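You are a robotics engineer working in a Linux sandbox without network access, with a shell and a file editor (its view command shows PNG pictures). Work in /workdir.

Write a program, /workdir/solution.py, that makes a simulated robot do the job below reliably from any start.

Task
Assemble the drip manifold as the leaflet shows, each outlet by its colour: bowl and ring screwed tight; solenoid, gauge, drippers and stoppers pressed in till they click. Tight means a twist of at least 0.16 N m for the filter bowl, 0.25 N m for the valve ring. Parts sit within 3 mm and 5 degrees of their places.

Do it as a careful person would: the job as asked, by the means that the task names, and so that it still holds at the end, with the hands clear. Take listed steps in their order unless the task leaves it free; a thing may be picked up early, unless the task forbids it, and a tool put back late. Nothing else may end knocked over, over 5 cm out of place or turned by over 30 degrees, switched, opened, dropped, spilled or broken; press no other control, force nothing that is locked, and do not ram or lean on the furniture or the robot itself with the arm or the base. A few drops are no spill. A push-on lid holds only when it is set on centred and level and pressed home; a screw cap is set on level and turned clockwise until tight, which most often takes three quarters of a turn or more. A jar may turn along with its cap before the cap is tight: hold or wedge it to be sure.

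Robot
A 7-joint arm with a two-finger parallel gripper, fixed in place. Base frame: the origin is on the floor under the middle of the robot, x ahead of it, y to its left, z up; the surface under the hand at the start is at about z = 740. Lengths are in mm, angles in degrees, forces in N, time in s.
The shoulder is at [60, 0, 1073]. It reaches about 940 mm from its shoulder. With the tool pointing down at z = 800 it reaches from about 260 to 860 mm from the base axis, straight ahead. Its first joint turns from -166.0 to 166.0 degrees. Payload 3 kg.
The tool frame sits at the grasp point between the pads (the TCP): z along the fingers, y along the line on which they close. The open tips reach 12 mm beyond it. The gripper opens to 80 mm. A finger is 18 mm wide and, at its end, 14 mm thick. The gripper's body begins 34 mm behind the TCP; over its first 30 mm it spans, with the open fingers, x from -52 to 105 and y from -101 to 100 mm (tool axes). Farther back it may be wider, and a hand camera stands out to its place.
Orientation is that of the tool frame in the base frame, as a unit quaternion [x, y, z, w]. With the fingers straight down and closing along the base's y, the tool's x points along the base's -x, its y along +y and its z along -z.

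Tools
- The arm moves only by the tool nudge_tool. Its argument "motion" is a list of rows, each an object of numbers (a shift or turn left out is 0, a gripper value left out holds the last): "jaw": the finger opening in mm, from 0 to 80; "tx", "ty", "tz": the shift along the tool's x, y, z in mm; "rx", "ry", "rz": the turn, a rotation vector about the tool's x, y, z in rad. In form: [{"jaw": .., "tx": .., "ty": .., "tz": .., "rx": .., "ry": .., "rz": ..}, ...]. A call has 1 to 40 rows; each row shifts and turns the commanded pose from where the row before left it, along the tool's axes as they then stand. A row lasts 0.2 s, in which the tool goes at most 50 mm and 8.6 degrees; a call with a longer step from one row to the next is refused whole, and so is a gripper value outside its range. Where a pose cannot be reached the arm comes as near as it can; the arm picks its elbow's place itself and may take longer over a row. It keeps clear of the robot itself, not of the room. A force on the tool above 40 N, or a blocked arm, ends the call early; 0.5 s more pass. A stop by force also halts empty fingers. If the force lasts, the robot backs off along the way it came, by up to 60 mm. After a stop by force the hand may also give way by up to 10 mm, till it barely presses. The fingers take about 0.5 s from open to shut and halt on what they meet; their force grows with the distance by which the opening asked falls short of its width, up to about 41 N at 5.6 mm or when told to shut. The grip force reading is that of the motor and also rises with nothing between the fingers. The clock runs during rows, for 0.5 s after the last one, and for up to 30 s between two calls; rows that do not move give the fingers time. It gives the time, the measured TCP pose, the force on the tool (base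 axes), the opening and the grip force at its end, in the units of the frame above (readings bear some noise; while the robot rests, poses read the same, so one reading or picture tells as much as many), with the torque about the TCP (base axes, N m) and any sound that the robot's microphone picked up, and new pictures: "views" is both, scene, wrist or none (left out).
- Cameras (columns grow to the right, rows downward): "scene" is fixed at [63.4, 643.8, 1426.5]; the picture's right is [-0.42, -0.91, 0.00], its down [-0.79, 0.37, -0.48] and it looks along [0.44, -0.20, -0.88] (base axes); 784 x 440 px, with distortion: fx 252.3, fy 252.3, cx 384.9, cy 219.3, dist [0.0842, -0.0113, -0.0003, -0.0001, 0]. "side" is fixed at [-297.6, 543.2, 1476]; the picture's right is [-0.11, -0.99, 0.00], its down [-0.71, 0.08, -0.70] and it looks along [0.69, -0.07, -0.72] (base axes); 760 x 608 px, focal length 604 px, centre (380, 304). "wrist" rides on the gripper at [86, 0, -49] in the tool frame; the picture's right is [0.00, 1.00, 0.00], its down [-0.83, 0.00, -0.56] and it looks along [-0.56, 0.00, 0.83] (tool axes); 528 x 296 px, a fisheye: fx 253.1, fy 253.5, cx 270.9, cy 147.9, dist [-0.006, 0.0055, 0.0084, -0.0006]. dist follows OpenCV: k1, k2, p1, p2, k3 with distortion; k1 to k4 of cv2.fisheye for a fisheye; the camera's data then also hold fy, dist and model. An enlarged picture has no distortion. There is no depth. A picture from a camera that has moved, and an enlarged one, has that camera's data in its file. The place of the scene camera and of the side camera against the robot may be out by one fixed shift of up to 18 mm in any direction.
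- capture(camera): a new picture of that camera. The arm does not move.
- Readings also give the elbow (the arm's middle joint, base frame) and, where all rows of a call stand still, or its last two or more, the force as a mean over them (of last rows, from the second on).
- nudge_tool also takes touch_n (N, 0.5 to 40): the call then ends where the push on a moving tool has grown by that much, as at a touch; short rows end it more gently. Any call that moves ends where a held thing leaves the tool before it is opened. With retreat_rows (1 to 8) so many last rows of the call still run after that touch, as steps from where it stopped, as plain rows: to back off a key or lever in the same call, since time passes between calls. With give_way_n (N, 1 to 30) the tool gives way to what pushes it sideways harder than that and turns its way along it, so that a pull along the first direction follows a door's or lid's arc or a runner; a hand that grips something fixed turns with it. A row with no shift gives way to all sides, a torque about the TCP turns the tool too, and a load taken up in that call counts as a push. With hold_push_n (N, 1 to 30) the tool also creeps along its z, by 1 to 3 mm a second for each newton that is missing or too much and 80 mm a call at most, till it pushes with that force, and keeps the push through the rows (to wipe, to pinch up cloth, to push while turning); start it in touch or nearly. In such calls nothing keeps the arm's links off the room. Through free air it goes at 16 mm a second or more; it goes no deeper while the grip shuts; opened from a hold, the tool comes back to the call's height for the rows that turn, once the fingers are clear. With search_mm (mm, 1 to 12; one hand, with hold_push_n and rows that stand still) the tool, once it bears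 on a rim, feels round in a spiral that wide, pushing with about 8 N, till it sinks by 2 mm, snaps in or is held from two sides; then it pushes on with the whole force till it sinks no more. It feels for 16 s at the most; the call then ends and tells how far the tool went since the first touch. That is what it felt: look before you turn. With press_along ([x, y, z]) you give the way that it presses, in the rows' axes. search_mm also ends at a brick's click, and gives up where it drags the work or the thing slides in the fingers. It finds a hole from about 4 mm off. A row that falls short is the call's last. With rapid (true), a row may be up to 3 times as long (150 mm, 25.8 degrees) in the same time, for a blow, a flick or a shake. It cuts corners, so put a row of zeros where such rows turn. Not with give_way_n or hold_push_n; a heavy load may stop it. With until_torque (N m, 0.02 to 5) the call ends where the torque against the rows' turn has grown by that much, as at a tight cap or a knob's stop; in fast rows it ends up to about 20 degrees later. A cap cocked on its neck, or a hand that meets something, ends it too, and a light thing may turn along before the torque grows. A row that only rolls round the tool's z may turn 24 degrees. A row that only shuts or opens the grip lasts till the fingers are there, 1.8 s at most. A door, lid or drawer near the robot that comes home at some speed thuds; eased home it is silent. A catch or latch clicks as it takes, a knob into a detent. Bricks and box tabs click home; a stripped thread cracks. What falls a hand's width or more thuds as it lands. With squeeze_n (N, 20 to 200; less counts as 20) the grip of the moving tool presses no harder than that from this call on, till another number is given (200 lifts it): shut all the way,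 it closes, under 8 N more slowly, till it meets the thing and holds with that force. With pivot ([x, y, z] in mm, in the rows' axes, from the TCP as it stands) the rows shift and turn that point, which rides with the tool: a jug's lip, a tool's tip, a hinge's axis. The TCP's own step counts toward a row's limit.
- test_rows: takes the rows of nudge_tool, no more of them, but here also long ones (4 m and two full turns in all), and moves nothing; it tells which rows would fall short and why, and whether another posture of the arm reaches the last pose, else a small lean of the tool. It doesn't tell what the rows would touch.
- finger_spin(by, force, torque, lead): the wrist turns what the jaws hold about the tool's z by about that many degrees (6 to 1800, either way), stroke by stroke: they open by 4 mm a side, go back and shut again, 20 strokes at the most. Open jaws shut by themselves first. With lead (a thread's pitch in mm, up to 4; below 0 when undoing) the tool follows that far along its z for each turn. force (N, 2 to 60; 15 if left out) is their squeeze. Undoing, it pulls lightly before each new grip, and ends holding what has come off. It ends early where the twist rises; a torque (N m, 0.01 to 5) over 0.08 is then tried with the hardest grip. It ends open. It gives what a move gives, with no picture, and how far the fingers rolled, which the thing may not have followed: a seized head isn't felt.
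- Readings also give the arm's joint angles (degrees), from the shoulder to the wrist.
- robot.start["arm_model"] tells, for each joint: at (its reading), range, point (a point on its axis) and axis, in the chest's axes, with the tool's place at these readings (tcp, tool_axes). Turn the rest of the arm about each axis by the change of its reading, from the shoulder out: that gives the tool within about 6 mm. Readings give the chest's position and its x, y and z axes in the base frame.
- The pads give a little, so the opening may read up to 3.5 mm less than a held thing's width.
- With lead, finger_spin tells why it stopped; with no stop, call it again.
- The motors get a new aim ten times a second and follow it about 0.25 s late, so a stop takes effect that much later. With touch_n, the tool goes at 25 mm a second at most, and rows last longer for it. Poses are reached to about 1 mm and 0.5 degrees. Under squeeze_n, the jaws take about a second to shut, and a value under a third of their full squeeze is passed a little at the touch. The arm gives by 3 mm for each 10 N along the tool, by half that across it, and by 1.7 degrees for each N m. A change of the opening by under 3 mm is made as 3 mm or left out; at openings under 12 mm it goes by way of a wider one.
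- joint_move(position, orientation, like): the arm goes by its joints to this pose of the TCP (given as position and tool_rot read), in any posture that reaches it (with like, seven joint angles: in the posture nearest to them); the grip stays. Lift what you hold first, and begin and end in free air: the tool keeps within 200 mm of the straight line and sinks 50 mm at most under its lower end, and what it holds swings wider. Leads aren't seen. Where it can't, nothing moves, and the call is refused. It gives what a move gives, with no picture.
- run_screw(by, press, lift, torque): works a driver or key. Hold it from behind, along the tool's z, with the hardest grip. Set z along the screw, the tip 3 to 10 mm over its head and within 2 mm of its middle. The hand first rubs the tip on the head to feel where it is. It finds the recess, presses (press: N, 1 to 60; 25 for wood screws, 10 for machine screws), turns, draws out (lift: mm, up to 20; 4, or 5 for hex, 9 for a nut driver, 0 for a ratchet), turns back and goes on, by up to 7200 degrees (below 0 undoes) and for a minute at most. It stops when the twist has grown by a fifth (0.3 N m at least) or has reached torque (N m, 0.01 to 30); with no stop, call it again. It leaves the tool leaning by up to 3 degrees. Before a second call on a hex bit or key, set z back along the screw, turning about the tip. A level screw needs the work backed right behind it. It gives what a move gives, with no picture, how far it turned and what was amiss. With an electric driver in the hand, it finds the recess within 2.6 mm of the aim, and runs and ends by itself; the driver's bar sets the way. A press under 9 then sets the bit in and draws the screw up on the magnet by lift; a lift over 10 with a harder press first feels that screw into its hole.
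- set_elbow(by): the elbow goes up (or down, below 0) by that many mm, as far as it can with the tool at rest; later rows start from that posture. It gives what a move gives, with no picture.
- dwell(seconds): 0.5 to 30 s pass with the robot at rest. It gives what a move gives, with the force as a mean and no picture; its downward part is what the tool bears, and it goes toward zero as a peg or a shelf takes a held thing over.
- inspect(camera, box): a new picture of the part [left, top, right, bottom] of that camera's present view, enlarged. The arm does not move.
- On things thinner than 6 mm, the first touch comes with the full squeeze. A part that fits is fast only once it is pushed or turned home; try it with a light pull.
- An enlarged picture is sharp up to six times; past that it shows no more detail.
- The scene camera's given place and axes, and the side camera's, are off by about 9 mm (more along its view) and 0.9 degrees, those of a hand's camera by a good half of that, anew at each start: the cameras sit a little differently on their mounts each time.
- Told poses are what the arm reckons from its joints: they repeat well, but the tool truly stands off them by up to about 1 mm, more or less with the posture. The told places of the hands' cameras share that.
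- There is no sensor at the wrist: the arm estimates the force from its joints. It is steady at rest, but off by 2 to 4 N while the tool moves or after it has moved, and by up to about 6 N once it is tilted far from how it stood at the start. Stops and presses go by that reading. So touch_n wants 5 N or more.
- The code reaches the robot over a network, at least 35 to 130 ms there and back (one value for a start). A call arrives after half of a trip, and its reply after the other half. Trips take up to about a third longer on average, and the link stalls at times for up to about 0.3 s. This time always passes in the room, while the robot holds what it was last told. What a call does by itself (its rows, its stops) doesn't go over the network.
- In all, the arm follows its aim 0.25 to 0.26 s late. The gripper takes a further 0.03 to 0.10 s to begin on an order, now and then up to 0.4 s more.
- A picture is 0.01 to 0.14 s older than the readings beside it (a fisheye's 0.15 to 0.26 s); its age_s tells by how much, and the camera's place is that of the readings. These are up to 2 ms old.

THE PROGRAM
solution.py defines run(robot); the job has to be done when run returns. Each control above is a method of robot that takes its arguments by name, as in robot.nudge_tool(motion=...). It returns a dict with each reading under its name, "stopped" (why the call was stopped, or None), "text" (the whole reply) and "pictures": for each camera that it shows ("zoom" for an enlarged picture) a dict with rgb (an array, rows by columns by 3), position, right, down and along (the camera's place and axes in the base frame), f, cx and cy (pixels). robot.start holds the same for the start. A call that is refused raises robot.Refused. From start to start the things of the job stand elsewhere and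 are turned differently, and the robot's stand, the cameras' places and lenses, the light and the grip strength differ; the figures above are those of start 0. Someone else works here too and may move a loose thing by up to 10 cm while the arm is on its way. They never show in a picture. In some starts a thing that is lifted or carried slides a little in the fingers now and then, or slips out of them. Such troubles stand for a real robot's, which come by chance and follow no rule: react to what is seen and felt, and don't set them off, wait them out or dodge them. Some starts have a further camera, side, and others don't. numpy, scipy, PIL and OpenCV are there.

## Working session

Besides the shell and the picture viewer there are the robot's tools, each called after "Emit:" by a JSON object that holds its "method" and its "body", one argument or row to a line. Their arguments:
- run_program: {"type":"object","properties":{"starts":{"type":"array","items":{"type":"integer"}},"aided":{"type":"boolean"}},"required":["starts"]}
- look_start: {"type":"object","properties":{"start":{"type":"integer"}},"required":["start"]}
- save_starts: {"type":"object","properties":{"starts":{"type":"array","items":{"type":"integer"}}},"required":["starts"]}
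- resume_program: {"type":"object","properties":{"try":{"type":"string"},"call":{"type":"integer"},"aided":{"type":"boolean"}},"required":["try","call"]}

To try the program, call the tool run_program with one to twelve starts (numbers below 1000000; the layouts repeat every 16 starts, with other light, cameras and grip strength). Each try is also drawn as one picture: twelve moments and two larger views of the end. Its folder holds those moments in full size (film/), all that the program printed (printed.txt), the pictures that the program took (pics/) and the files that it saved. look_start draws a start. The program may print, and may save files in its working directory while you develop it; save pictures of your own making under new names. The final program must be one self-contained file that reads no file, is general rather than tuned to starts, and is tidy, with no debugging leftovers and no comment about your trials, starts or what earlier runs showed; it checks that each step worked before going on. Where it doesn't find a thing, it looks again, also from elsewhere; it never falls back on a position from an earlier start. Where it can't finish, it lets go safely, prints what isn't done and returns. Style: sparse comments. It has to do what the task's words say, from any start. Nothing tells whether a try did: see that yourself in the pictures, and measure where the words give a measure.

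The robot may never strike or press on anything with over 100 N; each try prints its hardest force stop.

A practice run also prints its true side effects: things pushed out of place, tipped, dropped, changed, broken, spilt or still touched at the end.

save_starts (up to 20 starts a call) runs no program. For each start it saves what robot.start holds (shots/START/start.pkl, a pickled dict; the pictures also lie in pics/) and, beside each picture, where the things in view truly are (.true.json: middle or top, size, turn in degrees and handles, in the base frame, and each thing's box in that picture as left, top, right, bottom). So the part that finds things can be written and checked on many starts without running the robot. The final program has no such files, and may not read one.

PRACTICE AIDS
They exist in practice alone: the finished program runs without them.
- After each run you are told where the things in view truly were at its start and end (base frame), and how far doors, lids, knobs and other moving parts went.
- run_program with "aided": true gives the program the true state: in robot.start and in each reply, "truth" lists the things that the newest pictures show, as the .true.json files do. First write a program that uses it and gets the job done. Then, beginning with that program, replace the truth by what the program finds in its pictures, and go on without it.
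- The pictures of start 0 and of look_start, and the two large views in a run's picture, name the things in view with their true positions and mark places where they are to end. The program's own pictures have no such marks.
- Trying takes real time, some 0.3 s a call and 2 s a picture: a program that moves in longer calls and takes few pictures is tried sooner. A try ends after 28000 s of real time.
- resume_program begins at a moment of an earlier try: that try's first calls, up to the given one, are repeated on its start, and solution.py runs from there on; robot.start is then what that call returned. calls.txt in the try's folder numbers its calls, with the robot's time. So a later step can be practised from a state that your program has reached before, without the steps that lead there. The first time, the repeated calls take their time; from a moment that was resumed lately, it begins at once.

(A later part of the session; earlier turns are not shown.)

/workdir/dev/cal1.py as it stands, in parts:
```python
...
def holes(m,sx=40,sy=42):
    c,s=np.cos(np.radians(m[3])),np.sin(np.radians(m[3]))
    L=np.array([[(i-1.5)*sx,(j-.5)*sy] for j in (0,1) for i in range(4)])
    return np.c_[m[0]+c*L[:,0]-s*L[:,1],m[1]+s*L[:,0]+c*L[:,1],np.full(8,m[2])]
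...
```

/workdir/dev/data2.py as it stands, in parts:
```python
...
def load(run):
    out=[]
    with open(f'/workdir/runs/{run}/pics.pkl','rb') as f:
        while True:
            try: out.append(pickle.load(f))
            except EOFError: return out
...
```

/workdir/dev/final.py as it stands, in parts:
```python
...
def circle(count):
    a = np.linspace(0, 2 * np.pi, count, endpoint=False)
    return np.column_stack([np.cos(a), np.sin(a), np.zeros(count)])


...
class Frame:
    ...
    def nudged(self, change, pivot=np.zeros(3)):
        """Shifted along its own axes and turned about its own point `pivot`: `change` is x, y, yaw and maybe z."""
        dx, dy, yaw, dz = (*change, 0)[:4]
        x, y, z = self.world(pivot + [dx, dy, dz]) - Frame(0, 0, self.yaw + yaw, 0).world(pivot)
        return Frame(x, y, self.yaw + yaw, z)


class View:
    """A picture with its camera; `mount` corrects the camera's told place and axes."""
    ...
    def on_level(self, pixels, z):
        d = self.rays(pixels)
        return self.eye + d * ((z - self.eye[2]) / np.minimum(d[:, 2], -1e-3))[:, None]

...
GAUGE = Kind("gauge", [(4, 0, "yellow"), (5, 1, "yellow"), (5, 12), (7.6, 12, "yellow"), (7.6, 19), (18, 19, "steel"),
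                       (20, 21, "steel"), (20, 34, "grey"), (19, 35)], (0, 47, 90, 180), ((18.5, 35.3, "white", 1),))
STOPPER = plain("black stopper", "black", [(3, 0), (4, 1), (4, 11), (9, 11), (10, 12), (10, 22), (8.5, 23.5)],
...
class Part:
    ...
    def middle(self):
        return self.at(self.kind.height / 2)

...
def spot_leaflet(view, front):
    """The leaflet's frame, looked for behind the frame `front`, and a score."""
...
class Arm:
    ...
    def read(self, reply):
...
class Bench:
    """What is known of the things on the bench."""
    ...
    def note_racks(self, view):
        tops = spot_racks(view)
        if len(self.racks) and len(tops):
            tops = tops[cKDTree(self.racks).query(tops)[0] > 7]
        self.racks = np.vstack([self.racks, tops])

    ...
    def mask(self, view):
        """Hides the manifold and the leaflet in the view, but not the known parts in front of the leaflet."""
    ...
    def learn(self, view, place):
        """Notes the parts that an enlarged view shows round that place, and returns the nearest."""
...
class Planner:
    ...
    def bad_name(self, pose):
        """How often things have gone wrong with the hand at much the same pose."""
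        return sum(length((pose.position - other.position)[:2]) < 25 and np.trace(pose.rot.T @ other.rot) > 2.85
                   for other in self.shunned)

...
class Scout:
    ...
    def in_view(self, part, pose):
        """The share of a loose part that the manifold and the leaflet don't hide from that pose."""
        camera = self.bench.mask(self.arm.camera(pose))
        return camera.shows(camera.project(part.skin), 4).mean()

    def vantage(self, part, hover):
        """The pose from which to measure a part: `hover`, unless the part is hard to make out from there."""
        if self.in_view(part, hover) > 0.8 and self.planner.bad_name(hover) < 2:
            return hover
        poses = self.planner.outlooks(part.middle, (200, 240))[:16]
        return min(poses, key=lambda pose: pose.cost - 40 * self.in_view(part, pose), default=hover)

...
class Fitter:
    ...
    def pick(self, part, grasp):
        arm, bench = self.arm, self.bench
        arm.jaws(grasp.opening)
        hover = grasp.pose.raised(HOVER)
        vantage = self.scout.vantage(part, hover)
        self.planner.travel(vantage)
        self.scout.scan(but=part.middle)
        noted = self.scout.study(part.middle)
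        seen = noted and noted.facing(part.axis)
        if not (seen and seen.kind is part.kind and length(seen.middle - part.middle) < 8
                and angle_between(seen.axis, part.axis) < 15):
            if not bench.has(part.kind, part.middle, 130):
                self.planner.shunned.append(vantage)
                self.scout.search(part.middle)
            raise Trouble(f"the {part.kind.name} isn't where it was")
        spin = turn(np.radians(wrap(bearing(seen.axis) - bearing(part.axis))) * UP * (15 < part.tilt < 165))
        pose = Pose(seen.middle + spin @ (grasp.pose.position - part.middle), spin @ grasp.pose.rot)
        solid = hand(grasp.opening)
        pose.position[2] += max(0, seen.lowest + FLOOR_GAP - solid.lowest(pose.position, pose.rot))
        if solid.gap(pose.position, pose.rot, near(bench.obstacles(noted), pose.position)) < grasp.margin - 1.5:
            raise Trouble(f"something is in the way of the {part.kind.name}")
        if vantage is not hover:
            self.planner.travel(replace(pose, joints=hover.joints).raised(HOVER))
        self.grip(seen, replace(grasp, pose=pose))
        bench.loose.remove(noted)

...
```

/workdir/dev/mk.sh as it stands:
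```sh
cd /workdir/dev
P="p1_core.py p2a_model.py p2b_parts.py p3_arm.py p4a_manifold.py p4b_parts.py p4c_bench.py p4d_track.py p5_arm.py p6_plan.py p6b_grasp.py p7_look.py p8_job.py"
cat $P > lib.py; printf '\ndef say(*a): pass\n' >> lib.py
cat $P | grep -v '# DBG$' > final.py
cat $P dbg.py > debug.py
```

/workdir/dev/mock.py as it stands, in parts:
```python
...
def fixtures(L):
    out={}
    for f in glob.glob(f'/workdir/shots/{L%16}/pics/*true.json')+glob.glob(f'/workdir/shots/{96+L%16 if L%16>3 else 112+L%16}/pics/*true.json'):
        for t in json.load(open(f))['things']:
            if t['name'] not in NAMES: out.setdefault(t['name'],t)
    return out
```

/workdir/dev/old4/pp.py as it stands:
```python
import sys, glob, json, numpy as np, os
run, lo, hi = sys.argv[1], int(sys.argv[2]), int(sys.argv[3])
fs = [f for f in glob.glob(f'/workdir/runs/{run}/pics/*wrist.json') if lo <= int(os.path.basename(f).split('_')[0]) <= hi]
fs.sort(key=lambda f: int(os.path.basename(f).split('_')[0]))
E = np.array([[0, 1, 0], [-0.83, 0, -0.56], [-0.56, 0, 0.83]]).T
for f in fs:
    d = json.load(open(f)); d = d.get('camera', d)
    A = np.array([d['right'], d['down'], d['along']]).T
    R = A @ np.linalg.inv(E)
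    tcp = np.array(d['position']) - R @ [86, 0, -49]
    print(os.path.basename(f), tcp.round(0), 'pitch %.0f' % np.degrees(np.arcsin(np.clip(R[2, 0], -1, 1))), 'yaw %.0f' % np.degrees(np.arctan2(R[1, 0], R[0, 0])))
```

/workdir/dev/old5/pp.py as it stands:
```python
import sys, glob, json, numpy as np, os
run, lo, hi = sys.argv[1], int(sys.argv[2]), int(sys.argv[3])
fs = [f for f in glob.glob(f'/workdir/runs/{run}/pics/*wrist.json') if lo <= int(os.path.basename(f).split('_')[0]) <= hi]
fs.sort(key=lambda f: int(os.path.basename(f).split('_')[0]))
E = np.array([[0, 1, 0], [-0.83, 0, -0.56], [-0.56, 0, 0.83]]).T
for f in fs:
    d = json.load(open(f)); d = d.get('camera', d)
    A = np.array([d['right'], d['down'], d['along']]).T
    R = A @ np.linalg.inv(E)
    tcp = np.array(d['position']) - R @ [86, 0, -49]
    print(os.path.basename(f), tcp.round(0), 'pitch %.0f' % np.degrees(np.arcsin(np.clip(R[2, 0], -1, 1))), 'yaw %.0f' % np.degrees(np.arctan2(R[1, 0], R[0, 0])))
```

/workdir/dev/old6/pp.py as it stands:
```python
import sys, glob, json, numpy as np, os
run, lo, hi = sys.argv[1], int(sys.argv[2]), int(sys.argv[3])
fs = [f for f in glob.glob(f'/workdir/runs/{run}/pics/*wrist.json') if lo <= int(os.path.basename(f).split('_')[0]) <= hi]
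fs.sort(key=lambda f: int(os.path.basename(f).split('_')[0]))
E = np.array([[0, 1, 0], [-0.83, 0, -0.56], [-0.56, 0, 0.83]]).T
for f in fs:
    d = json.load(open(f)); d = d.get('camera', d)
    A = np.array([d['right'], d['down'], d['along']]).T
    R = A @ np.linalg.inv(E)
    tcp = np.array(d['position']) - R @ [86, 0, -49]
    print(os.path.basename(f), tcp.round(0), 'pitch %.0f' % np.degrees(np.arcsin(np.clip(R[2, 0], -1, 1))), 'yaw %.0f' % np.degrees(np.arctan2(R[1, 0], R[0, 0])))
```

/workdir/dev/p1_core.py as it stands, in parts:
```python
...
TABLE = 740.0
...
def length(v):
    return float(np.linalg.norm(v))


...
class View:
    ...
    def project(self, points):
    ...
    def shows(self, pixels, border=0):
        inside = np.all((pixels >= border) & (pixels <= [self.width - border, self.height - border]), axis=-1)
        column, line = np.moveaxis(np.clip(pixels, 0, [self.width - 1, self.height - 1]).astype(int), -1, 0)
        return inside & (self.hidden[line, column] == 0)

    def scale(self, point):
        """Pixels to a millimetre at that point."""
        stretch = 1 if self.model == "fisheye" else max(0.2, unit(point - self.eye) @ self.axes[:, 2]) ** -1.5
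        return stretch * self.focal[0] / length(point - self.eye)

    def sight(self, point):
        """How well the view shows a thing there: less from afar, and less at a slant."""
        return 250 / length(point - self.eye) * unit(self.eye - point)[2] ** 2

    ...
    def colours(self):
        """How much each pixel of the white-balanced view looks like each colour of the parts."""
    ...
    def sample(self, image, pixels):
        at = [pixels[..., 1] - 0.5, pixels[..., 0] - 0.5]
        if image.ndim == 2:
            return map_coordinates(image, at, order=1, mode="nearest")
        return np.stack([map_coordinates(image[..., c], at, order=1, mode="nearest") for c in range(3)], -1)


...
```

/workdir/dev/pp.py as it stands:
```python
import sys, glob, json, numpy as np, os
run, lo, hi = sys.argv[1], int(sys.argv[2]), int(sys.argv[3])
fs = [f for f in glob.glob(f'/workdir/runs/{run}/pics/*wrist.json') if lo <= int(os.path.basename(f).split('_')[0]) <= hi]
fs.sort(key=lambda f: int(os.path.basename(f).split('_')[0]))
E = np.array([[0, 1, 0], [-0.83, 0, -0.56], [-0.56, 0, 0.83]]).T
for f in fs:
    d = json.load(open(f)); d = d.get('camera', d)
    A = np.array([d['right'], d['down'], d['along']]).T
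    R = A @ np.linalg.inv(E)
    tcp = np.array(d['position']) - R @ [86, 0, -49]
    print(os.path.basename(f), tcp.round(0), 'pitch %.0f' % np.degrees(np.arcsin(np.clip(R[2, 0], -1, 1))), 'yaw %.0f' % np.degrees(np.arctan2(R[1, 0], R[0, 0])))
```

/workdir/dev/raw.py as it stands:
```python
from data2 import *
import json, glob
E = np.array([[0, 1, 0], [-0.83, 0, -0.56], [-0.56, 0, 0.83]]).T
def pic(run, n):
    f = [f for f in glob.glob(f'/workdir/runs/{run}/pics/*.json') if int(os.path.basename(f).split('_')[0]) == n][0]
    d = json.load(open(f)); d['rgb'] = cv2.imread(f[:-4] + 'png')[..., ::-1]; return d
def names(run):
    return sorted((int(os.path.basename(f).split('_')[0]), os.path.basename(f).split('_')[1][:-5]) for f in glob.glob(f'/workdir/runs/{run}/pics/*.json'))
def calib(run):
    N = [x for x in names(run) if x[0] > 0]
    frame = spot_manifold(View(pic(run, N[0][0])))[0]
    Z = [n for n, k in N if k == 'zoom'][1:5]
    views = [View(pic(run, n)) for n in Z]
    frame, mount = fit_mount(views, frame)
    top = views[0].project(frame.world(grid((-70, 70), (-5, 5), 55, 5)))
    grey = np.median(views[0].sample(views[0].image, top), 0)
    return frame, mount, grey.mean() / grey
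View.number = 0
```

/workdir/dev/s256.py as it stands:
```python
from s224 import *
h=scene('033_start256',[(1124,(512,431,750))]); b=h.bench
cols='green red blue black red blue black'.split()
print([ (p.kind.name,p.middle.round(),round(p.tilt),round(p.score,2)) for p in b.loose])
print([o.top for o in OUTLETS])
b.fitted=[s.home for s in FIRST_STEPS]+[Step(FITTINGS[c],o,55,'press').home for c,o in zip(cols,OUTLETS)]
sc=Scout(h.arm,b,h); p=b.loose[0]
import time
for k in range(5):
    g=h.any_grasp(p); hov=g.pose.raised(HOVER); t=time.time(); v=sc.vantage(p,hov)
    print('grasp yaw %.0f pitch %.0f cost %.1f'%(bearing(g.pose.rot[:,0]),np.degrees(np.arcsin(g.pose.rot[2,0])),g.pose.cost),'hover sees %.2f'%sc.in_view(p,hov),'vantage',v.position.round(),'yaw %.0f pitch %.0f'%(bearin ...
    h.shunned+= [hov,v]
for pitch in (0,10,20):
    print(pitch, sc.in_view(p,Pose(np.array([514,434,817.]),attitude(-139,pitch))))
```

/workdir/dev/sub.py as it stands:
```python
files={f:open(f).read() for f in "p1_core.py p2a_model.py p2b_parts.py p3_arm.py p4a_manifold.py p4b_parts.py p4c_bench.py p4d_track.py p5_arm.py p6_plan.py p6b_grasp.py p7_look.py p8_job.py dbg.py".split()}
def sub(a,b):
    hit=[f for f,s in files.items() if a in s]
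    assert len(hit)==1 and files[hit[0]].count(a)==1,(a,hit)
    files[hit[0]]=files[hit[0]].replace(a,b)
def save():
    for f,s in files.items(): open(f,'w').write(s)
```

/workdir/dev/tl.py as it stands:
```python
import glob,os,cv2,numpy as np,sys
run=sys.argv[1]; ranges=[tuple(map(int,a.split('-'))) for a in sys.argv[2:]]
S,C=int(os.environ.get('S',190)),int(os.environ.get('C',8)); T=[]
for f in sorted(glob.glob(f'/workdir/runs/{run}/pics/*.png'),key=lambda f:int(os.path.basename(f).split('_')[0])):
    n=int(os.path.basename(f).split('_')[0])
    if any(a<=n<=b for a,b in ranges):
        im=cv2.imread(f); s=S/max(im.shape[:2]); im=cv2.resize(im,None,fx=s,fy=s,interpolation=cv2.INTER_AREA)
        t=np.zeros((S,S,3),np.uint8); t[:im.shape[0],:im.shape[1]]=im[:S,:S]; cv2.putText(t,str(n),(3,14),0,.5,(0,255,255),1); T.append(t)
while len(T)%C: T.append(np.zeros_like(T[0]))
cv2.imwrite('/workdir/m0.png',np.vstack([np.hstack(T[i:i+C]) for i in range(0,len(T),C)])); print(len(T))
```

```bash
cd /workdir/dev; export OMP_NUM_THREADS=1 OPENBLAS_NUM_THREADS=1; python3 pp.py 037_start271 195 260;  python3 pp.py 037_start271 535 700; echo; python3 pp.py 037_start281 780 830; python3 pp.py 037_start281 1020 1150 | grep -v " 9[89]"; export S=150 C=10; python3 tl.py 037_start271 205-245 545-578 660-690; cp ../m0.png ../m1.png; python3 tl.py 037_start281 785-815 1035-1075 1118-1135; cp ../m0.png ../m2.png; python3 tl.py 037_start275 150-172; cp ../m0.png ../m3.png; python3 tl.py 037_start278 285-308; python3 -c "
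import cv2,numpy as np
a=[cv2.imread('/workdir/m%d.png'%i) for i in (1,2,3,0)]
bar=np.full((8,a[0].shape[1],3),255,np.uint8)
cv2.imwrite('/workdir/m0.png',np.vstack([a[0],bar,a[1],bar,a[2],bar,a[3]]))"
```

```text
225_wrist.json [362. 779. 824.] pitch -12 yaw -105
230_wrist.json [340. 699. 939.] pitch -0 yaw -105
236_wrist.json [342. 759. 954.] pitch 30 yaw 45
244_wrist.json [353. 690. 824.] pitch -0 yaw 45
544_wrist.json [680.   1. 829.] pitch -0 yaw -135
562_wrist.json [727.  69. 954.] pitch 30 yaw -105
569_wrist.json [727.  15. 954.] pitch 30 yaw 105
577_wrist.json [702.  56. 824.] pitch -0 yaw -61
629_wrist.json [666. 385. 815.] pitch -0 yaw -120
647_wrist.json [350. 378. 816.] pitch -0 yaw -157
663_wrist.json [346. 379. 817.] pitch 45 yaw 22
678_wrist.json [354. 406. 954.] pitch 30 yaw -105
682_wrist.json [319. 386. 954.] pitch 30 yaw -15
688_wrist.json [331. 372. 817.] pitch 45 yaw 24

781_wrist.json [706. 119. 821.] pitch -0 yaw -45
804_wrist.json [563. 315. 955.] pitch 30 yaw -75
809_wrist.json [543. 295. 954.] pitch 30 yaw -15
815_wrist.json [261. 377. 821.] pitch -0 yaw -0
1027_wrist.json [611. 257. 835.] pitch 53 yaw 150
1045_wrist.json [606. 262. 836.] pitch 53 yaw -45
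1054_wrist.json [612. 257. 839.] pitch -0 yaw -120
1119_wrist.json [616. 262. 839.] pitch -0 yaw -90
1131_wrist.json [613. 244. 838.] pitch -0 yaw -60
1141_wrist.json [621. 246. 835.] pitch 40 yaw -172
40
30
10
10
```

View /workdir/m0.png

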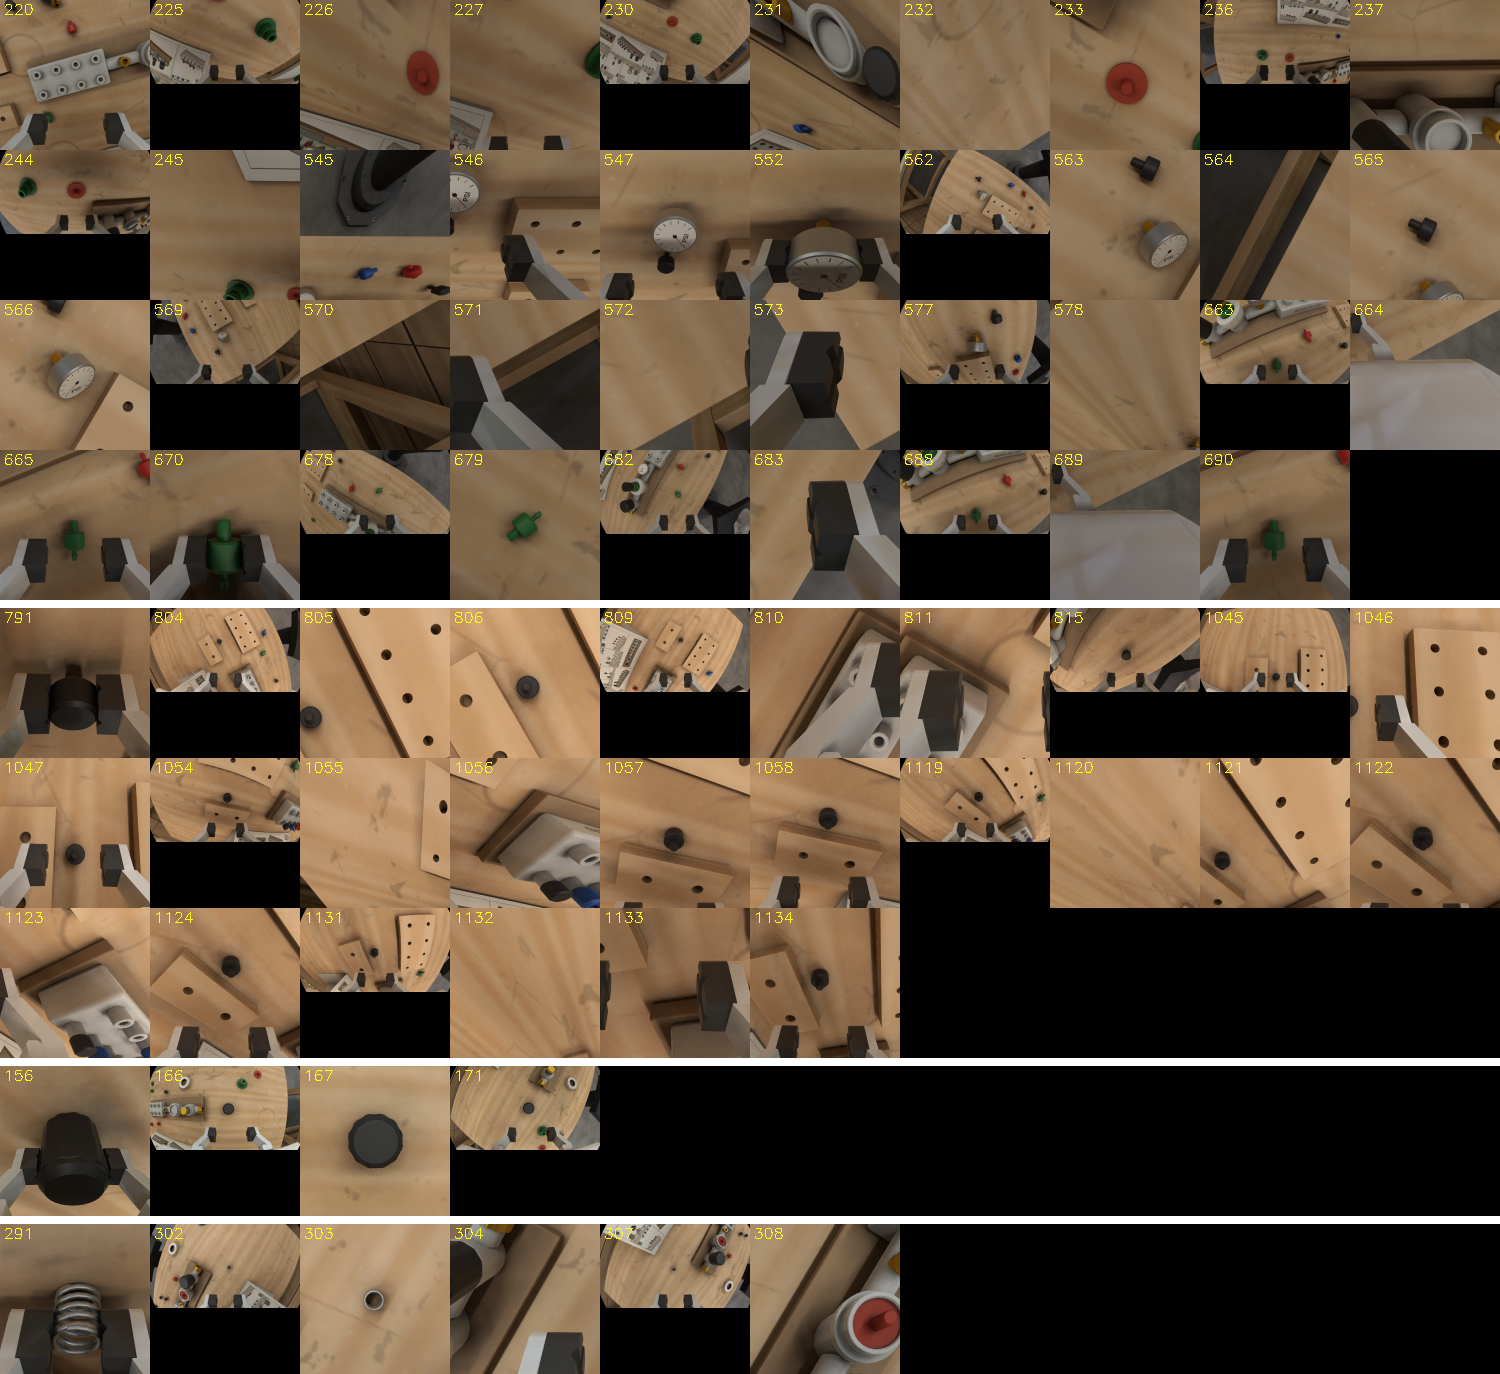

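```bash
cd /workdir/dev; export OMP_NUM_THREADS=1 OPENBLAS_NUM_THREADS=1; grep -n "def spot_racks" -A20 final.py; grep -n "^FALLEN_HOLDS" -A3 final.py; grep -n "^HOLDS" -A3 final.py; python3 pp.py 037_start281 1010 1300 | grep -v " 9[89]"; cat > s281.py <<'EOF'
from raw import *
run='037_start281'
frame,mount,gain=calib(run)
b=Bench(); b.frame=frame
N=[n for n,k in names(run) if n>0 and k=='wrist']
b.leaflet,sc=spot_leaflet(View(pic(run,N[1]),mount),frame.nudged([-130,210,0]))
im=np.full((700,700,3),255,np.uint8); to=lambda p:(int((p[0]-450)*2),int(700-(p[1]-50)*2))
for n in N[2:]:
    if n>1060: break
    k=len(b.racks); v=b.mask(View(pic(run,n),mount,gain)); b.note_racks(v)
    new=b.racks[k:]
    if len(new): print(n,len(new),'near stopper',int((np.linalg.norm(new[:,:2]-[614,250],axis=1)<16).sum()))
    for p in new: cv2.circle(im,to(p),3,(0,0,0) if n<100 else (0,0,255),-1)
for n in (806,1047,1058,1124,1134):
    b.loose=[]; v=b.mask(View(pic(run,n),mount,gain)); p=b.learn(v,v.on_level([v.width/2,v.height/2],752)[0] if n!=1047 else np.array([614,250,752.]))
    print(n,p and (p.kind.name,p.middle.round(),round(p.tilt),round(p.score,2)))
    if p: cv2.circle(im,to(p.middle),20,(0,160,0),1)
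cv2.imwrite('/workdir/m0.png',im)
EOF
python3 s281.py
```

```text
955:def spot_racks(view):
956-    """Points on top of the wooden racks, which are told by their rows of holes."""
957-    dark = ((view.colours["shade"] < 0.66) & (view.hidden == 0)).astype(np.uint8)
958-    _, _, stats, middles = cv2.connectedComponentsWithStats(dark)
959-    holes = []
960-    for area, middle in zip(stats[1:, cv2.CC_STAT_AREA], middles[1:]):
961-        hole = view.on_level(middle + 0.5, TABLE + 18)[0]
962-        rim = view.project(hole + 12 * circle(12))
963-        if (view.sight(hole) > 0.25 and 18 < area / view.scale(hole) ** 2 < 170 and view.shows(rim, 2).all()
964-                and (view.sample(view.colours["wood"] * view.colours["shade"], rim) > 0.8).all()):
965-            holes.append(hole)
966-    tops = [np.zeros((0, 3))]
967-    for a, b in itertools.combinations(holes, 2):
968-        for pitch, rim in ((42, 23), (58, 31)):
969-            if abs(length(b - a) - pitch) < 2.5:
970-                tops.append(Frame(*a[:2], bearing(b - a)).world(grid((-rim, pitch + rim), (-rim, rim), 18, 9)))
971-    return np.vstack(tops)
972-
973-
974-# ---------------------------------------------------------------- seeing a part slide in the fingers
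975-
401:FALLEN_HOLDS = {DIAPHRAGM: (1.5, 40, 20), SPRING: (9, 17.4, 20), RING: (9, 59.6, 200), SCREEN: (35, 23.2, 30)}
402-
403-
404-# ---------------------------------------------------------------- the robot's body
398:HOLDS = {SCREEN: (59, 24, 30), BOWL: (30, 43, 200), DIAPHRAGM: (20, 12, 30), SPRING: (17.5, 17.4, 20),
399-         BONNET: (18, 32, 200), RING: (14, 59.6, 200), SOLENOID: (30, 27, 200), GAUGE: (26, 40, 200),
400-         **{kind: (18.5, 20, 200) for kind in FITTINGS.values()}, STOPPER: (17, 20, 200)}
401-FALLEN_HOLDS = {DIAPHRAGM: (1.5, 40, 20), SPRING: (9, 17.4, 20), RING: (9, 59.6, 200), SCREEN: (35, 23.2, 30)}
1027_wrist.json [611. 257. 835.] pitch 53 yaw 150
1045_wrist.json [606. 262. 836.] pitch 53 yaw -45
1054_wrist.json [612. 257. 839.] pitch -0 yaw -120
1119_wrist.json [616. 262. 839.] pitch -0 yaw -90
1131_wrist.json [613. 244. 838.] pitch -0 yaw -60
1141_wrist.json [621. 246. 835.] pitch 40 yaw -172
1168_wrist.json [309. 311. 816.] pitch -0 yaw -128
1189_wrist.json [331. 339. 820.] pitch -0 yaw -135
1199_wrist.json [309. 316. 817.] pitch 53 yaw -30
1225_wrist.json [304. 313. 816.] pitch -27 yaw 141
1245_wrist.json [312. 308. 817.] pitch 45 yaw 141
1289_wrist.json [408. 257. 815.] pitch -0 yaw -124
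44 462 near stopper 0
66 120 near stopper 0
581 29 near stopper 12
806 ('black stopper', array([608., 258., 770.]), 180, np.float64(0.61))
1047 ('black stopper', array([612., 258., 770.]), 0, np.float64(0.57))
1058 ('black stopper', array([603., 244., 770.]), 0, np.float64(0.51))
1124 ('black stopper', array([613., 244., 770.]), 0, np.float64(0.57))
1134 ('black stopper', array([613., 245., 768.]), 90, np.float64(0.54))
```

View /workdir/m0.png

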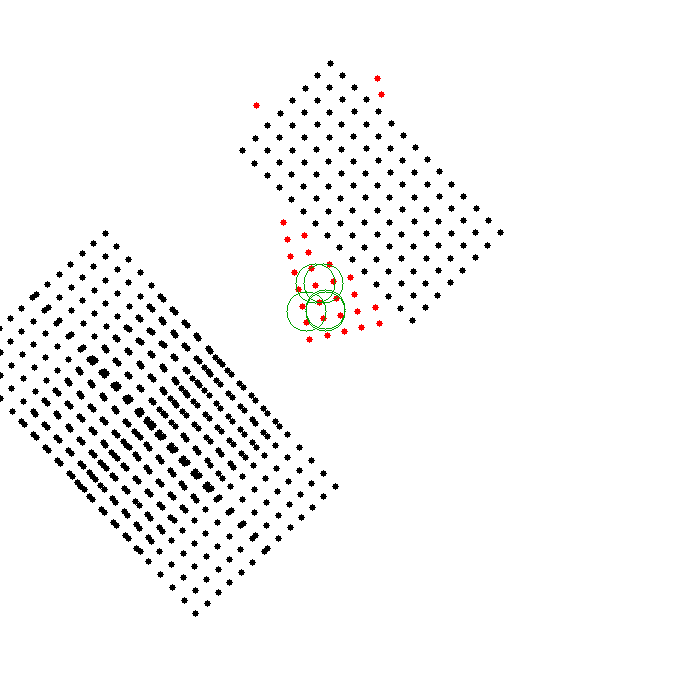

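```bash
cd /workdir/dev; export OMP_NUM_THREADS=1 OPENBLAS_NUM_THREADS=1; cat > rk.py <<'EOF'
from raw import *
from mock import fixtures
import sys
rows=[]; t0=time.time()
for run in sys.argv[2:]:
    s=int(run.split('start')[1]); F=[t for n,t in fixtures(s).items() if 'rack' in n or 'tray' in n or 'holder' in n or 'block' in n]
    frame,mount,gain=calib(run); b=Bench(); b.frame=frame
    N=[n for n,k in names(run) if n>0 and k=='wrist']
    b.leaflet,sc=spot_leaflet(View(pic(run,N[1]),mount),frame.nudged([-130,210,0]))
    for n in N[2:]:
        d=pic(run,n); view=b.mask(View(d,mount,gain))
        A=np.array([d['right'],d['down'],d['along']]).T; R=A@np.linalg.inv(E); R=Rotation.from_matrix(R).as_matrix()
        dark=((view.colours["shade"]<0.66)&(view.hidden==0)).astype(np.uint8)
        _,lab,stats,middles=cv2.connectedComponentsWithStats(dark); holes=[]
        for k,(area,middle) in enumerate(zip(stats[1:,4],middles[1:]),1):
            hole=view.on_level(middle+.5,TABLE+18)[0]; rim=view.project(hole+12*circle(12))
            if (view.sight(hole)>0.25 and 18<area/view.scale(hole)**2<170 and view.shows(rim,2).all() and (view.sample(view.colours["wood"]*view.colours["shade"],rim)>0.8).all()):
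                px=np.argwhere(lab==k)[:,::-1]+.5; w=view.on_level(px,TABLE+18)[:,:2]; ev=np.sqrt(np.maximum(1e-6,np.linalg.eigvalsh(np.cov(w.T)+np.eye(2)/12/view.scale(hole)**2)))
                x,y=middle; crop=cv2.getRectSubPix(view.image,(int(30*view.scale(hole)),)*2,(float(x),float(y)))
                holes.append(dict(run=run,n=n,at=hole,area=area/view.scale(hole)**2,low=float(view.colours['shade'][lab==k].min()),ev=ev,crop=cv2.resize(crop,(48,48)).clip(0,255).astype(np.uint8),paired=0))
        for a,c in itertools.combinations(holes,2):
            for pitch in (42,58):
                if abs(length(a['at']-c['at'])-pitch)<2.5: a['paired']=c['paired']=pitch
        rows+=holes
    print(run,len(rows),'%.0f s'%(time.time()-t0),flush=True)
pickle.dump(rows,open(sys.argv[1],'wb'))
EOF
python3 -c "
from mock import fixtures
print(fixtures(9))"; timeout 570 python3 rk.py rk1.pkl $(ls ../runs | grep "^03[57]_" | tail -20) | tail -1
```

```text
{}
037_start272 662 32 sTraceback (most recent call last):
  File "/workdir/dev/rk.py", line 7, in <module>
    frame,mount,gain=calib(run); b=Bench(); b.frame=frame
                     ~~~~~^^^^^
  File "/workdir/dev/raw.py", line 14, in calib
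    frame, mount = fit_mount(views, frame)
                   ~~~~~~~~~^^^^^^^^^^^^^^
  File "/workdir/dev/lib.py", line 638, in fit_mount
    raise Trouble("the outlets can't be made out")
lib.Trouble: the outlets can't be made out
```

```bash
cd /workdir/dev; export OMP_NUM_THREADS=1 OPENBLAS_NUM_THREADS=1; python3 pp.py 037_start273 1 60; S=190 C=8 python3 tl.py 037_start273 1-40; sed -i 's/^    frame,mount,gain=calib(run); b=Bench(); b.frame=frame/    try: frame,mount,gain=calib(run)\n    except Trouble: continue\n    b=Bench(); b.frame=frame/' rk.py;  timeout 500 python3 rk.py rk1.pkl $(ls ../runs | grep "^03[0357]_") | tail -1
```

```text
003_wrist.json [ 255.  428. 1121.] pitch 18 yaw -115
007_wrist.json [  16.  468. 1121.] pitch 18 yaw -85
011_wrist.json [ 444.  272. 1121.] pitch 18 yaw -145
014_wrist.json [ 548.  145. 1088.] pitch -10 yaw -180
033_wrist.json [452. 469. 994.] pitch 30 yaw -160
043_wrist.json [452. 209. 994.] pitch 30 yaw -160
053_wrist.json [454. -60. 994.] pitch 30 yaw -180
16
037_start282 3953 156 s
```

View /workdir/m0.png

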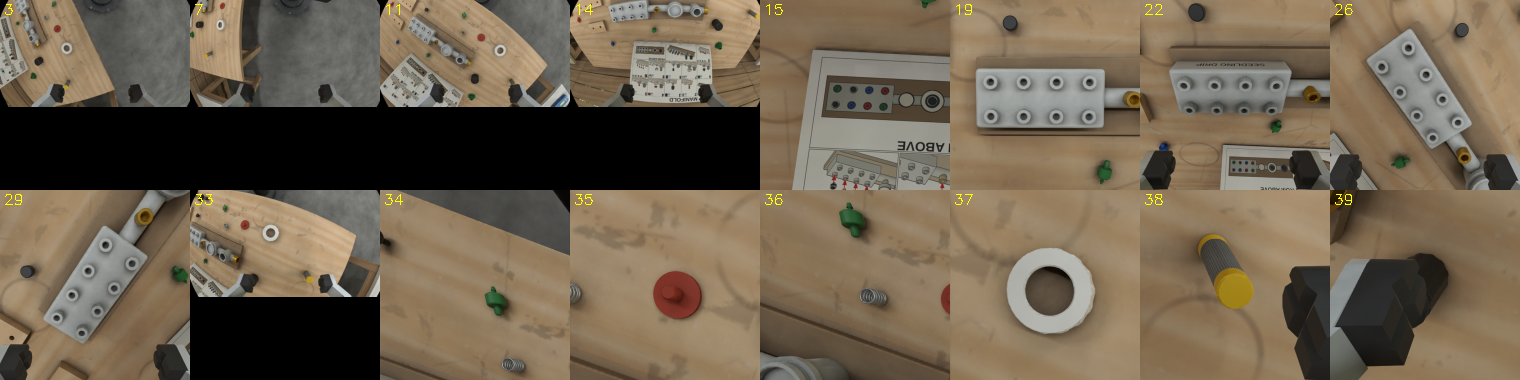

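```bash
cd /workdir/dev; export OMP_NUM_THREADS=1 OPENBLAS_NUM_THREADS=1; cat > rk2.py <<'EOF'
from raw import *
import collections
rows=pickle.load(open('rk1.pkl','rb'))
by=collections.defaultdict(list)
for r in rows: by[int(r['run'].split('start')[1])%16].append(r)
for L,rs in by.items():
    P=np.array([r['at'][:2] for r in rs]); t=cKDTree(P)
    for r,nb in zip(rs,t.query_ball_point(P,5)):
        r['count']=len(nb); r['share']=np.mean([rs[j]['paired']>0 for j in nb]); r['runs']=len({rs[j]['run'] for j in nb}); r['of']=len({x['run'] for x in rs})
true=[r for r in rows if r['paired'] and r['count']>=4 and r['share']>.5]
false=[r for r in rows if r['paired'] and not(r['count']>=4 and r['share']>.5)]
loose=[r for r in rows if not r['paired'] and r['share']<.3]
print(len(true),len(false),len(loose))
for name,rs in (('true42',[r for r in true if r['paired']==42]),('true58',[r for r in true if r['paired']==58]),('false',false),('unpaired',loose)):
    for f,fn in (('low',lambda r:r['low']),('area',lambda r:r['area']),('round',lambda r:r['ev'][0]/r['ev'][1])):
        print(name,f,np.percentile([fn(r) for r in rs],[0,1,5,25,50,75,95,99,100]).round(2))
for r in false: print(r['run'],r['n'],r['at'][:2].round(),r['paired'],'count',r['count'],'low %.2f area %.0f round %.2f'%(r['low'],r['area'],r['ev'][0]/r['ev'][1]))
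T=[r['crop'][...,::-1] for r in false][:60]; T+=[np.zeros((48,48,3),np.uint8)]*(-len(T)%20)
w=sorted(true,key=lambda r:-r['low'])[:20]+sorted(true,key=lambda r:r['ev'][0]/r['ev'][1])[:20]
T+=[r['crop'][...,::-1] for r in w]
cv2.imwrite('/workdir/m0.png',cv2.resize(np.vstack([np.hstack(T[i:i+20]) for i in range(0,len(T),20)]),None,fx=1.5,fy=1.5))
EOF
python3 rk2.py
```

```text
3373 40 118
true42 low [0.04 0.08 0.1  0.16 0.23 0.29 0.34 0.39 0.46]
true42 area [19.64 26.39 31.8  39.51 44.91 49.98 55.98 60.86 66.06]
true42 round [0.65 0.78 0.83 0.9  0.94 0.97 0.99 0.99 1.  ]
true58 low [0.05 0.07 0.12 0.2  0.26 0.32 0.4  0.43 0.45]
true58 area [ 48.12  53.93  58.93  70.82  82.05  97.67 115.4  120.69 123.26]
true58 round [0.75 0.84 0.89 0.94 0.96 0.98 0.99 1.   1.  ]
false low [0.23 0.24 0.26 0.3  0.56 0.6  0.62 0.63 0.63]
false area [ 19.41  20.25  22.79  37.51  45.66  54.39 100.89 151.19 156.14]
false round [0.02 0.03 0.04 0.05 0.14 0.94 0.96 0.97 0.97]
unpaired low [0.36 0.41 0.46 0.56 0.58 0.61 0.62 0.63 0.65]
unpaired area [ 18.06  18.27  19.23  28.1   56.08  96.05 157.82 168.1  169.03]
unpaired round [0.01 0.02 0.02 0.04 0.08 0.14 0.29 0.7  0.8 ]
030_start216 45 [640. 254.] 42 count 37 low 0.23 area 46 round 0.84
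030_start216 746 [641. 255.] 42 count 37 low 0.27 area 53 round 0.96
030_start217 944 [287. 477.] 42 count 1 low 0.62 area 49 round 0.07
030_start217 944 [259. 505.] 42 count 1 low 0.62 area 58 round 0.05
030_start217 1091 [351. 413.] 58 count 1 low 0.61 area 77 round 0.05
030_start217 1091 [311. 453.] 58 count 1 low 0.61 area 99 round 0.03
030_start218 970 [481. 235.] 58 count 1 low 0.51 area 43 round 0.05
030_start221 623 [507. 149.] 58 count 1 low 0.56 area 143 round 0.04
033_start224 675 [341. 426.] 58 count 3 low 0.61 area 82 round 0.05
033_start224 675 [299. 468.] 58 count 3 low 0.62 area 23 round 0.17
033_start224 675 [280. 486.] 42 count 1 low 0.61 area 37 round 0.10
033_start224 675 [251. 515.] 42 count 1 low 0.62 area 31 round 0.11
033_start226 641 [619. 107.] 42 count 1 low 0.58 area 38 round 0.06
033_start232 45 [640. 255.] 42 count 37 low 0.33 area 47 round 0.95
033_start232 52 [641. 254.] 42 count 36 low 0.31 area 40 round 0.89
033_start232 317 [641. 255.] 42 count 37 low 0.27 area 43 round 0.87
033_start232 320 [642. 254.] 42 count 37 low 0.33 area 47 round 0.96
033_start232 766 [641. 254.] 42 count 37 low 0.30 area 50 round 0.96
033_start232 1065 [641. 254.] 42 count 37 low 0.28 area 47 round 0.95
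033_start232 1072 [641. 255.] 42 count 37 low 0.26 area 53 round 0.93
033_start232 1077 [648. 147.] 58 count 1 low 0.57 area 84 round 0.04
033_start232 1077 [607. 188.] 58 count 2 low 0.60 area 35 round 0.16
033_start233 460 [598. 178.] 42 count 1 low 0.51 area 19 round 0.07
035_start261 631 [  47. -537.] 42 count 1 low 0.59 area 24 round 0.17
035_start264 45 [640. 258.] 42 count 37 low 0.28 area 40 round 0.90
035_start264 52 [639. 257.] 42 count 37 low 0.29 area 39 round 0.95
035_start264 770 [640. 257.] 42 count 37 low 0.31 area 44 round 0.97
035_start264 1084 [641. 258.] 42 count 37 low 0.26 area 47 round 0.96
037_start272 709 [382. 383.] 58 count 2 low 0.60 area 78 round 0.08
037_start272 709 [340. 423.] 58 count 3 low 0.58 area 156 round 0.04
037_start272 1026 [292. 472.] 58 count 2 low 0.61 area 22 round 0.05
037_start272 1026 [333. 432.] 58 count 2 low 0.57 area 71 round 0.02
037_start272 1026 [376. 390.] 58 count 1 low 0.59 area 26 round 0.06
037_start274 62 [732. 234.] 58 count 1 low 0.53 area 66 round 0.12
037_start280 45 [641. 255.] 42 count 37 low 0.28 area 44 round 0.96
037_start280 53 [642. 256.] 42 count 37 low 0.29 area 45 round 0.90
037_start280 741 [643. 256.] 42 count 37 low 0.31 area 50 round 0.96
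037_start281 581 [628. 267.] 58 count 1 low 0.63 area 23 round 0.12
037_start281 1322 [416. 352.] 58 count 2 low 0.60 area 34 round 0.16
037_start281 1322 [376. 392.] 58 count 1 low 0.60 area 38 round 0.10
```

View /workdir/m0.png

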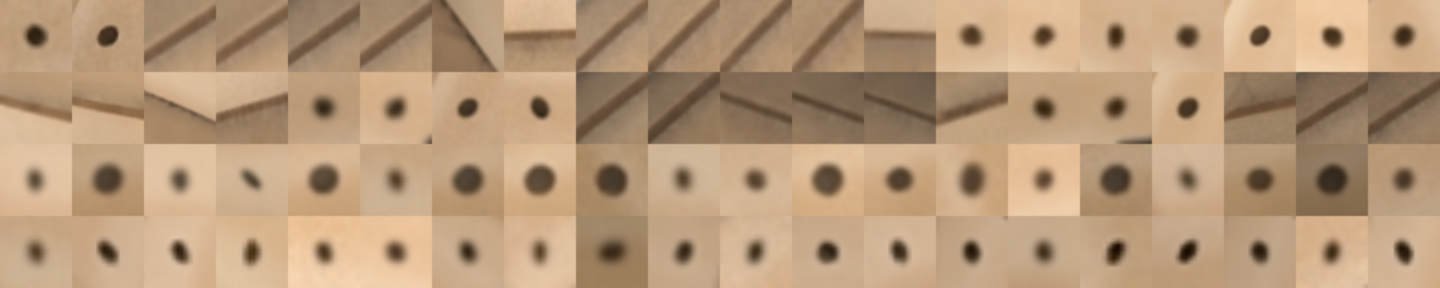

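```bash
cd /workdir/dev; export OMP_NUM_THREADS=1 OPENBLAS_NUM_THREADS=1; sed -i 's/paired=0))/paired=0,fill=area\/stats[k,2:4].max()**2))/' rk.py; timeout 500 python3 rk.py rk1.pkl $(ls ../runs | grep "^03[0357]_") | tail -1; python3 - <<'EOF'
import pickle,numpy as np
rows=pickle.load(open('/workdir/dev/rk1.pkl','rb'))
rd=lambda r:r['ev'][0]/r['ev'][1]
for name,rs in (('round',[r for r in rows if rd(r)>.6 and r['paired']]),('thin',[r for r in rows if rd(r)<.35]),('thin paired',[r for r in rows if rd(r)<.35 and r['paired']])):
    print(name,len(rs),np.percentile([r['fill'] for r in rs],[0,0.2,1,5,25,50,75,95,99,100]).round(2))
EOF
```

```text
037_start282 3953 157 s
round 3389 [0.34 0.36 0.4  0.45 0.56 0.64 0.72 0.84 0.89 1.  ]
thin 145 [0.01 0.01 0.02 0.03 0.06 0.09 0.14 0.24 0.33 0.35]
thin paired 24 [0.03 0.03 0.03 0.04 0.06 0.1  0.13 0.24 0.27 0.28]
```

```bash
cd /workdir/dev; export OMP_NUM_THREADS=1 OPENBLAS_NUM_THREADS=1; mkdir -p old7; cp p*.py final.py dbg.py old7/; cat > ed8.py <<'EOF'
from sub import *
sub('''    for area, middle in zip(stats[1:, cv2.CC_STAT_AREA], middles[1:]):
        hole = view.on_level(middle + 0.5, TABLE + 18)[0]
        rim = view.project(hole + 12 * circle(12))
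        if (view.sight(hole) > 0.25 and 18 < area / view.scale(hole) ** 2 < 170 and view.shows(rim, 2).all()
''','''    for (_, _, width, height, area), middle in zip(stats[1:], middles[1:]):
        hole = view.on_level(middle + 0.5, TABLE + 18)[0]
        rim = view.project(hole + 12 * circle(12))
        shaped = 18 < area / view.scale(hole) ** 2 < 170 and area > 0.3 * max(width, height) ** 2
        if (shaped and view.sight(hole) > 0.25 and view.shows(rim, 2).all()
''')
sub('(20, 21, "steel"), (20, 34, "grey"), (19, 35)]','(20, 21, "steel"), (20, 34, "steel"), (19, 35)]')
sub('''    def vantage(self, part, hover):
        """The pose from which to measure a part: `hover`, unless the part is hard to make out from there."""
        if self.in_view(part, hover) > 0.8 and self.planner.bad_name(hover) < 2:
            return hover
''','''    def vantage(self, part, hover, in_doubt):
        """The pose from which to measure a part: `hover`, or a steeper one if the part is hidden or in doubt."""
        if self.in_view(part, hover) > 0.8 and not in_doubt:
            return hover
''')
sub('self.scout.vantage(part, hover)','self.scout.vantage(part, hover, self.fumbles > 2 and self.fumbles % 2 == 1)')
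save()
EOF
python3 ed8.py; sh mk.sh; awk 'length>120' final.py; diff old7/final.py final.py; python3 s281.py; python3 s256.py 2>&1 | tail -2
```

```text
306c306
<                        (20, 21, "steel"), (20, 34, "grey"), (19, 35)], (0, 47, 90, 180), ((18.5, 35.3, "white", 1),))
---
>                        (20, 21, "steel"), (20, 34, "steel"), (19, 35)], (0, 47, 90, 180), ((18.5, 35.3, "white", 1),))
960c960
<     for area, middle in zip(stats[1:, cv2.CC_STAT_AREA], middles[1:]):
---
>     for (_, _, width, height, area), middle in zip(stats[1:], middles[1:]):
963c963,964
<         if (view.sight(hole) > 0.25 and 18 < area / view.scale(hole) ** 2 < 170 and view.shows(rim, 2).all()
---
>         shaped = 18 < area / view.scale(hole) ** 2 < 170 and area > 0.3 * max(width, height) ** 2
>         if (shaped and view.sight(hole) > 0.25 and view.shows(rim, 2).all()
1747,1749c1748,1750
<     def vantage(self, part, hover):
<         """The pose from which to measure a part: `hover`, unless the part is hard to make out from there."""
<         if self.in_view(part, hover) > 0.8 and self.planner.bad_name(hover) < 2:
---
>     def vantage(self, part, hover, in_doubt):
>         """The pose from which to measure a part: `hover`, or a steeper one if the part is hidden or in doubt."""
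>         if self.in_view(part, hover) > 0.8 and not in_doubt:
1852c1853
<         vantage = self.scout.vantage(part, hover)
---
>         vantage = self.scout.vantage(part, hover, self.fumbles > 2 and self.fumbles % 2 == 1)
44 462 near stopper 0
66 120 near stopper 0
806 ('black stopper', array([608., 258., 752.]), 0, np.float64(0.76))
1047 ('black stopper', array([609., 259., 751.]), 180, np.float64(0.86))
1058 ('black stopper', array([609., 259., 751.]), 180, np.float64(0.75))
1124 ('black stopper', array([610., 259., 751.]), 180, np.float64(0.77))
1134 ('black stopper', array([610., 259., 751.]), 180, np.float64(0.79))
                                                                 ~~~~~~~~~~^^^^^^^
TypeError: Scout.vantage() missing 1 required positional argument: 'in_doubt'
```

```bash
cd /workdir/dev; python3 -m pyflakes final.py 2>/dev/null; python3 -c "import ast;ast.parse(open('final.py').read())" && cp final.py ../solution.py; grep -n "vantage" ../solution.py
```

```text
1748:    def vantage(self, part, hover, in_doubt):
1853:        vantage = self.scout.vantage(part, hover, self.fumbles > 2 and self.fumbles % 2 == 1)
1854:        self.planner.travel(vantage)
1861:                self.planner.shunned.append(vantage)
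1870:        if vantage is not hover:
```

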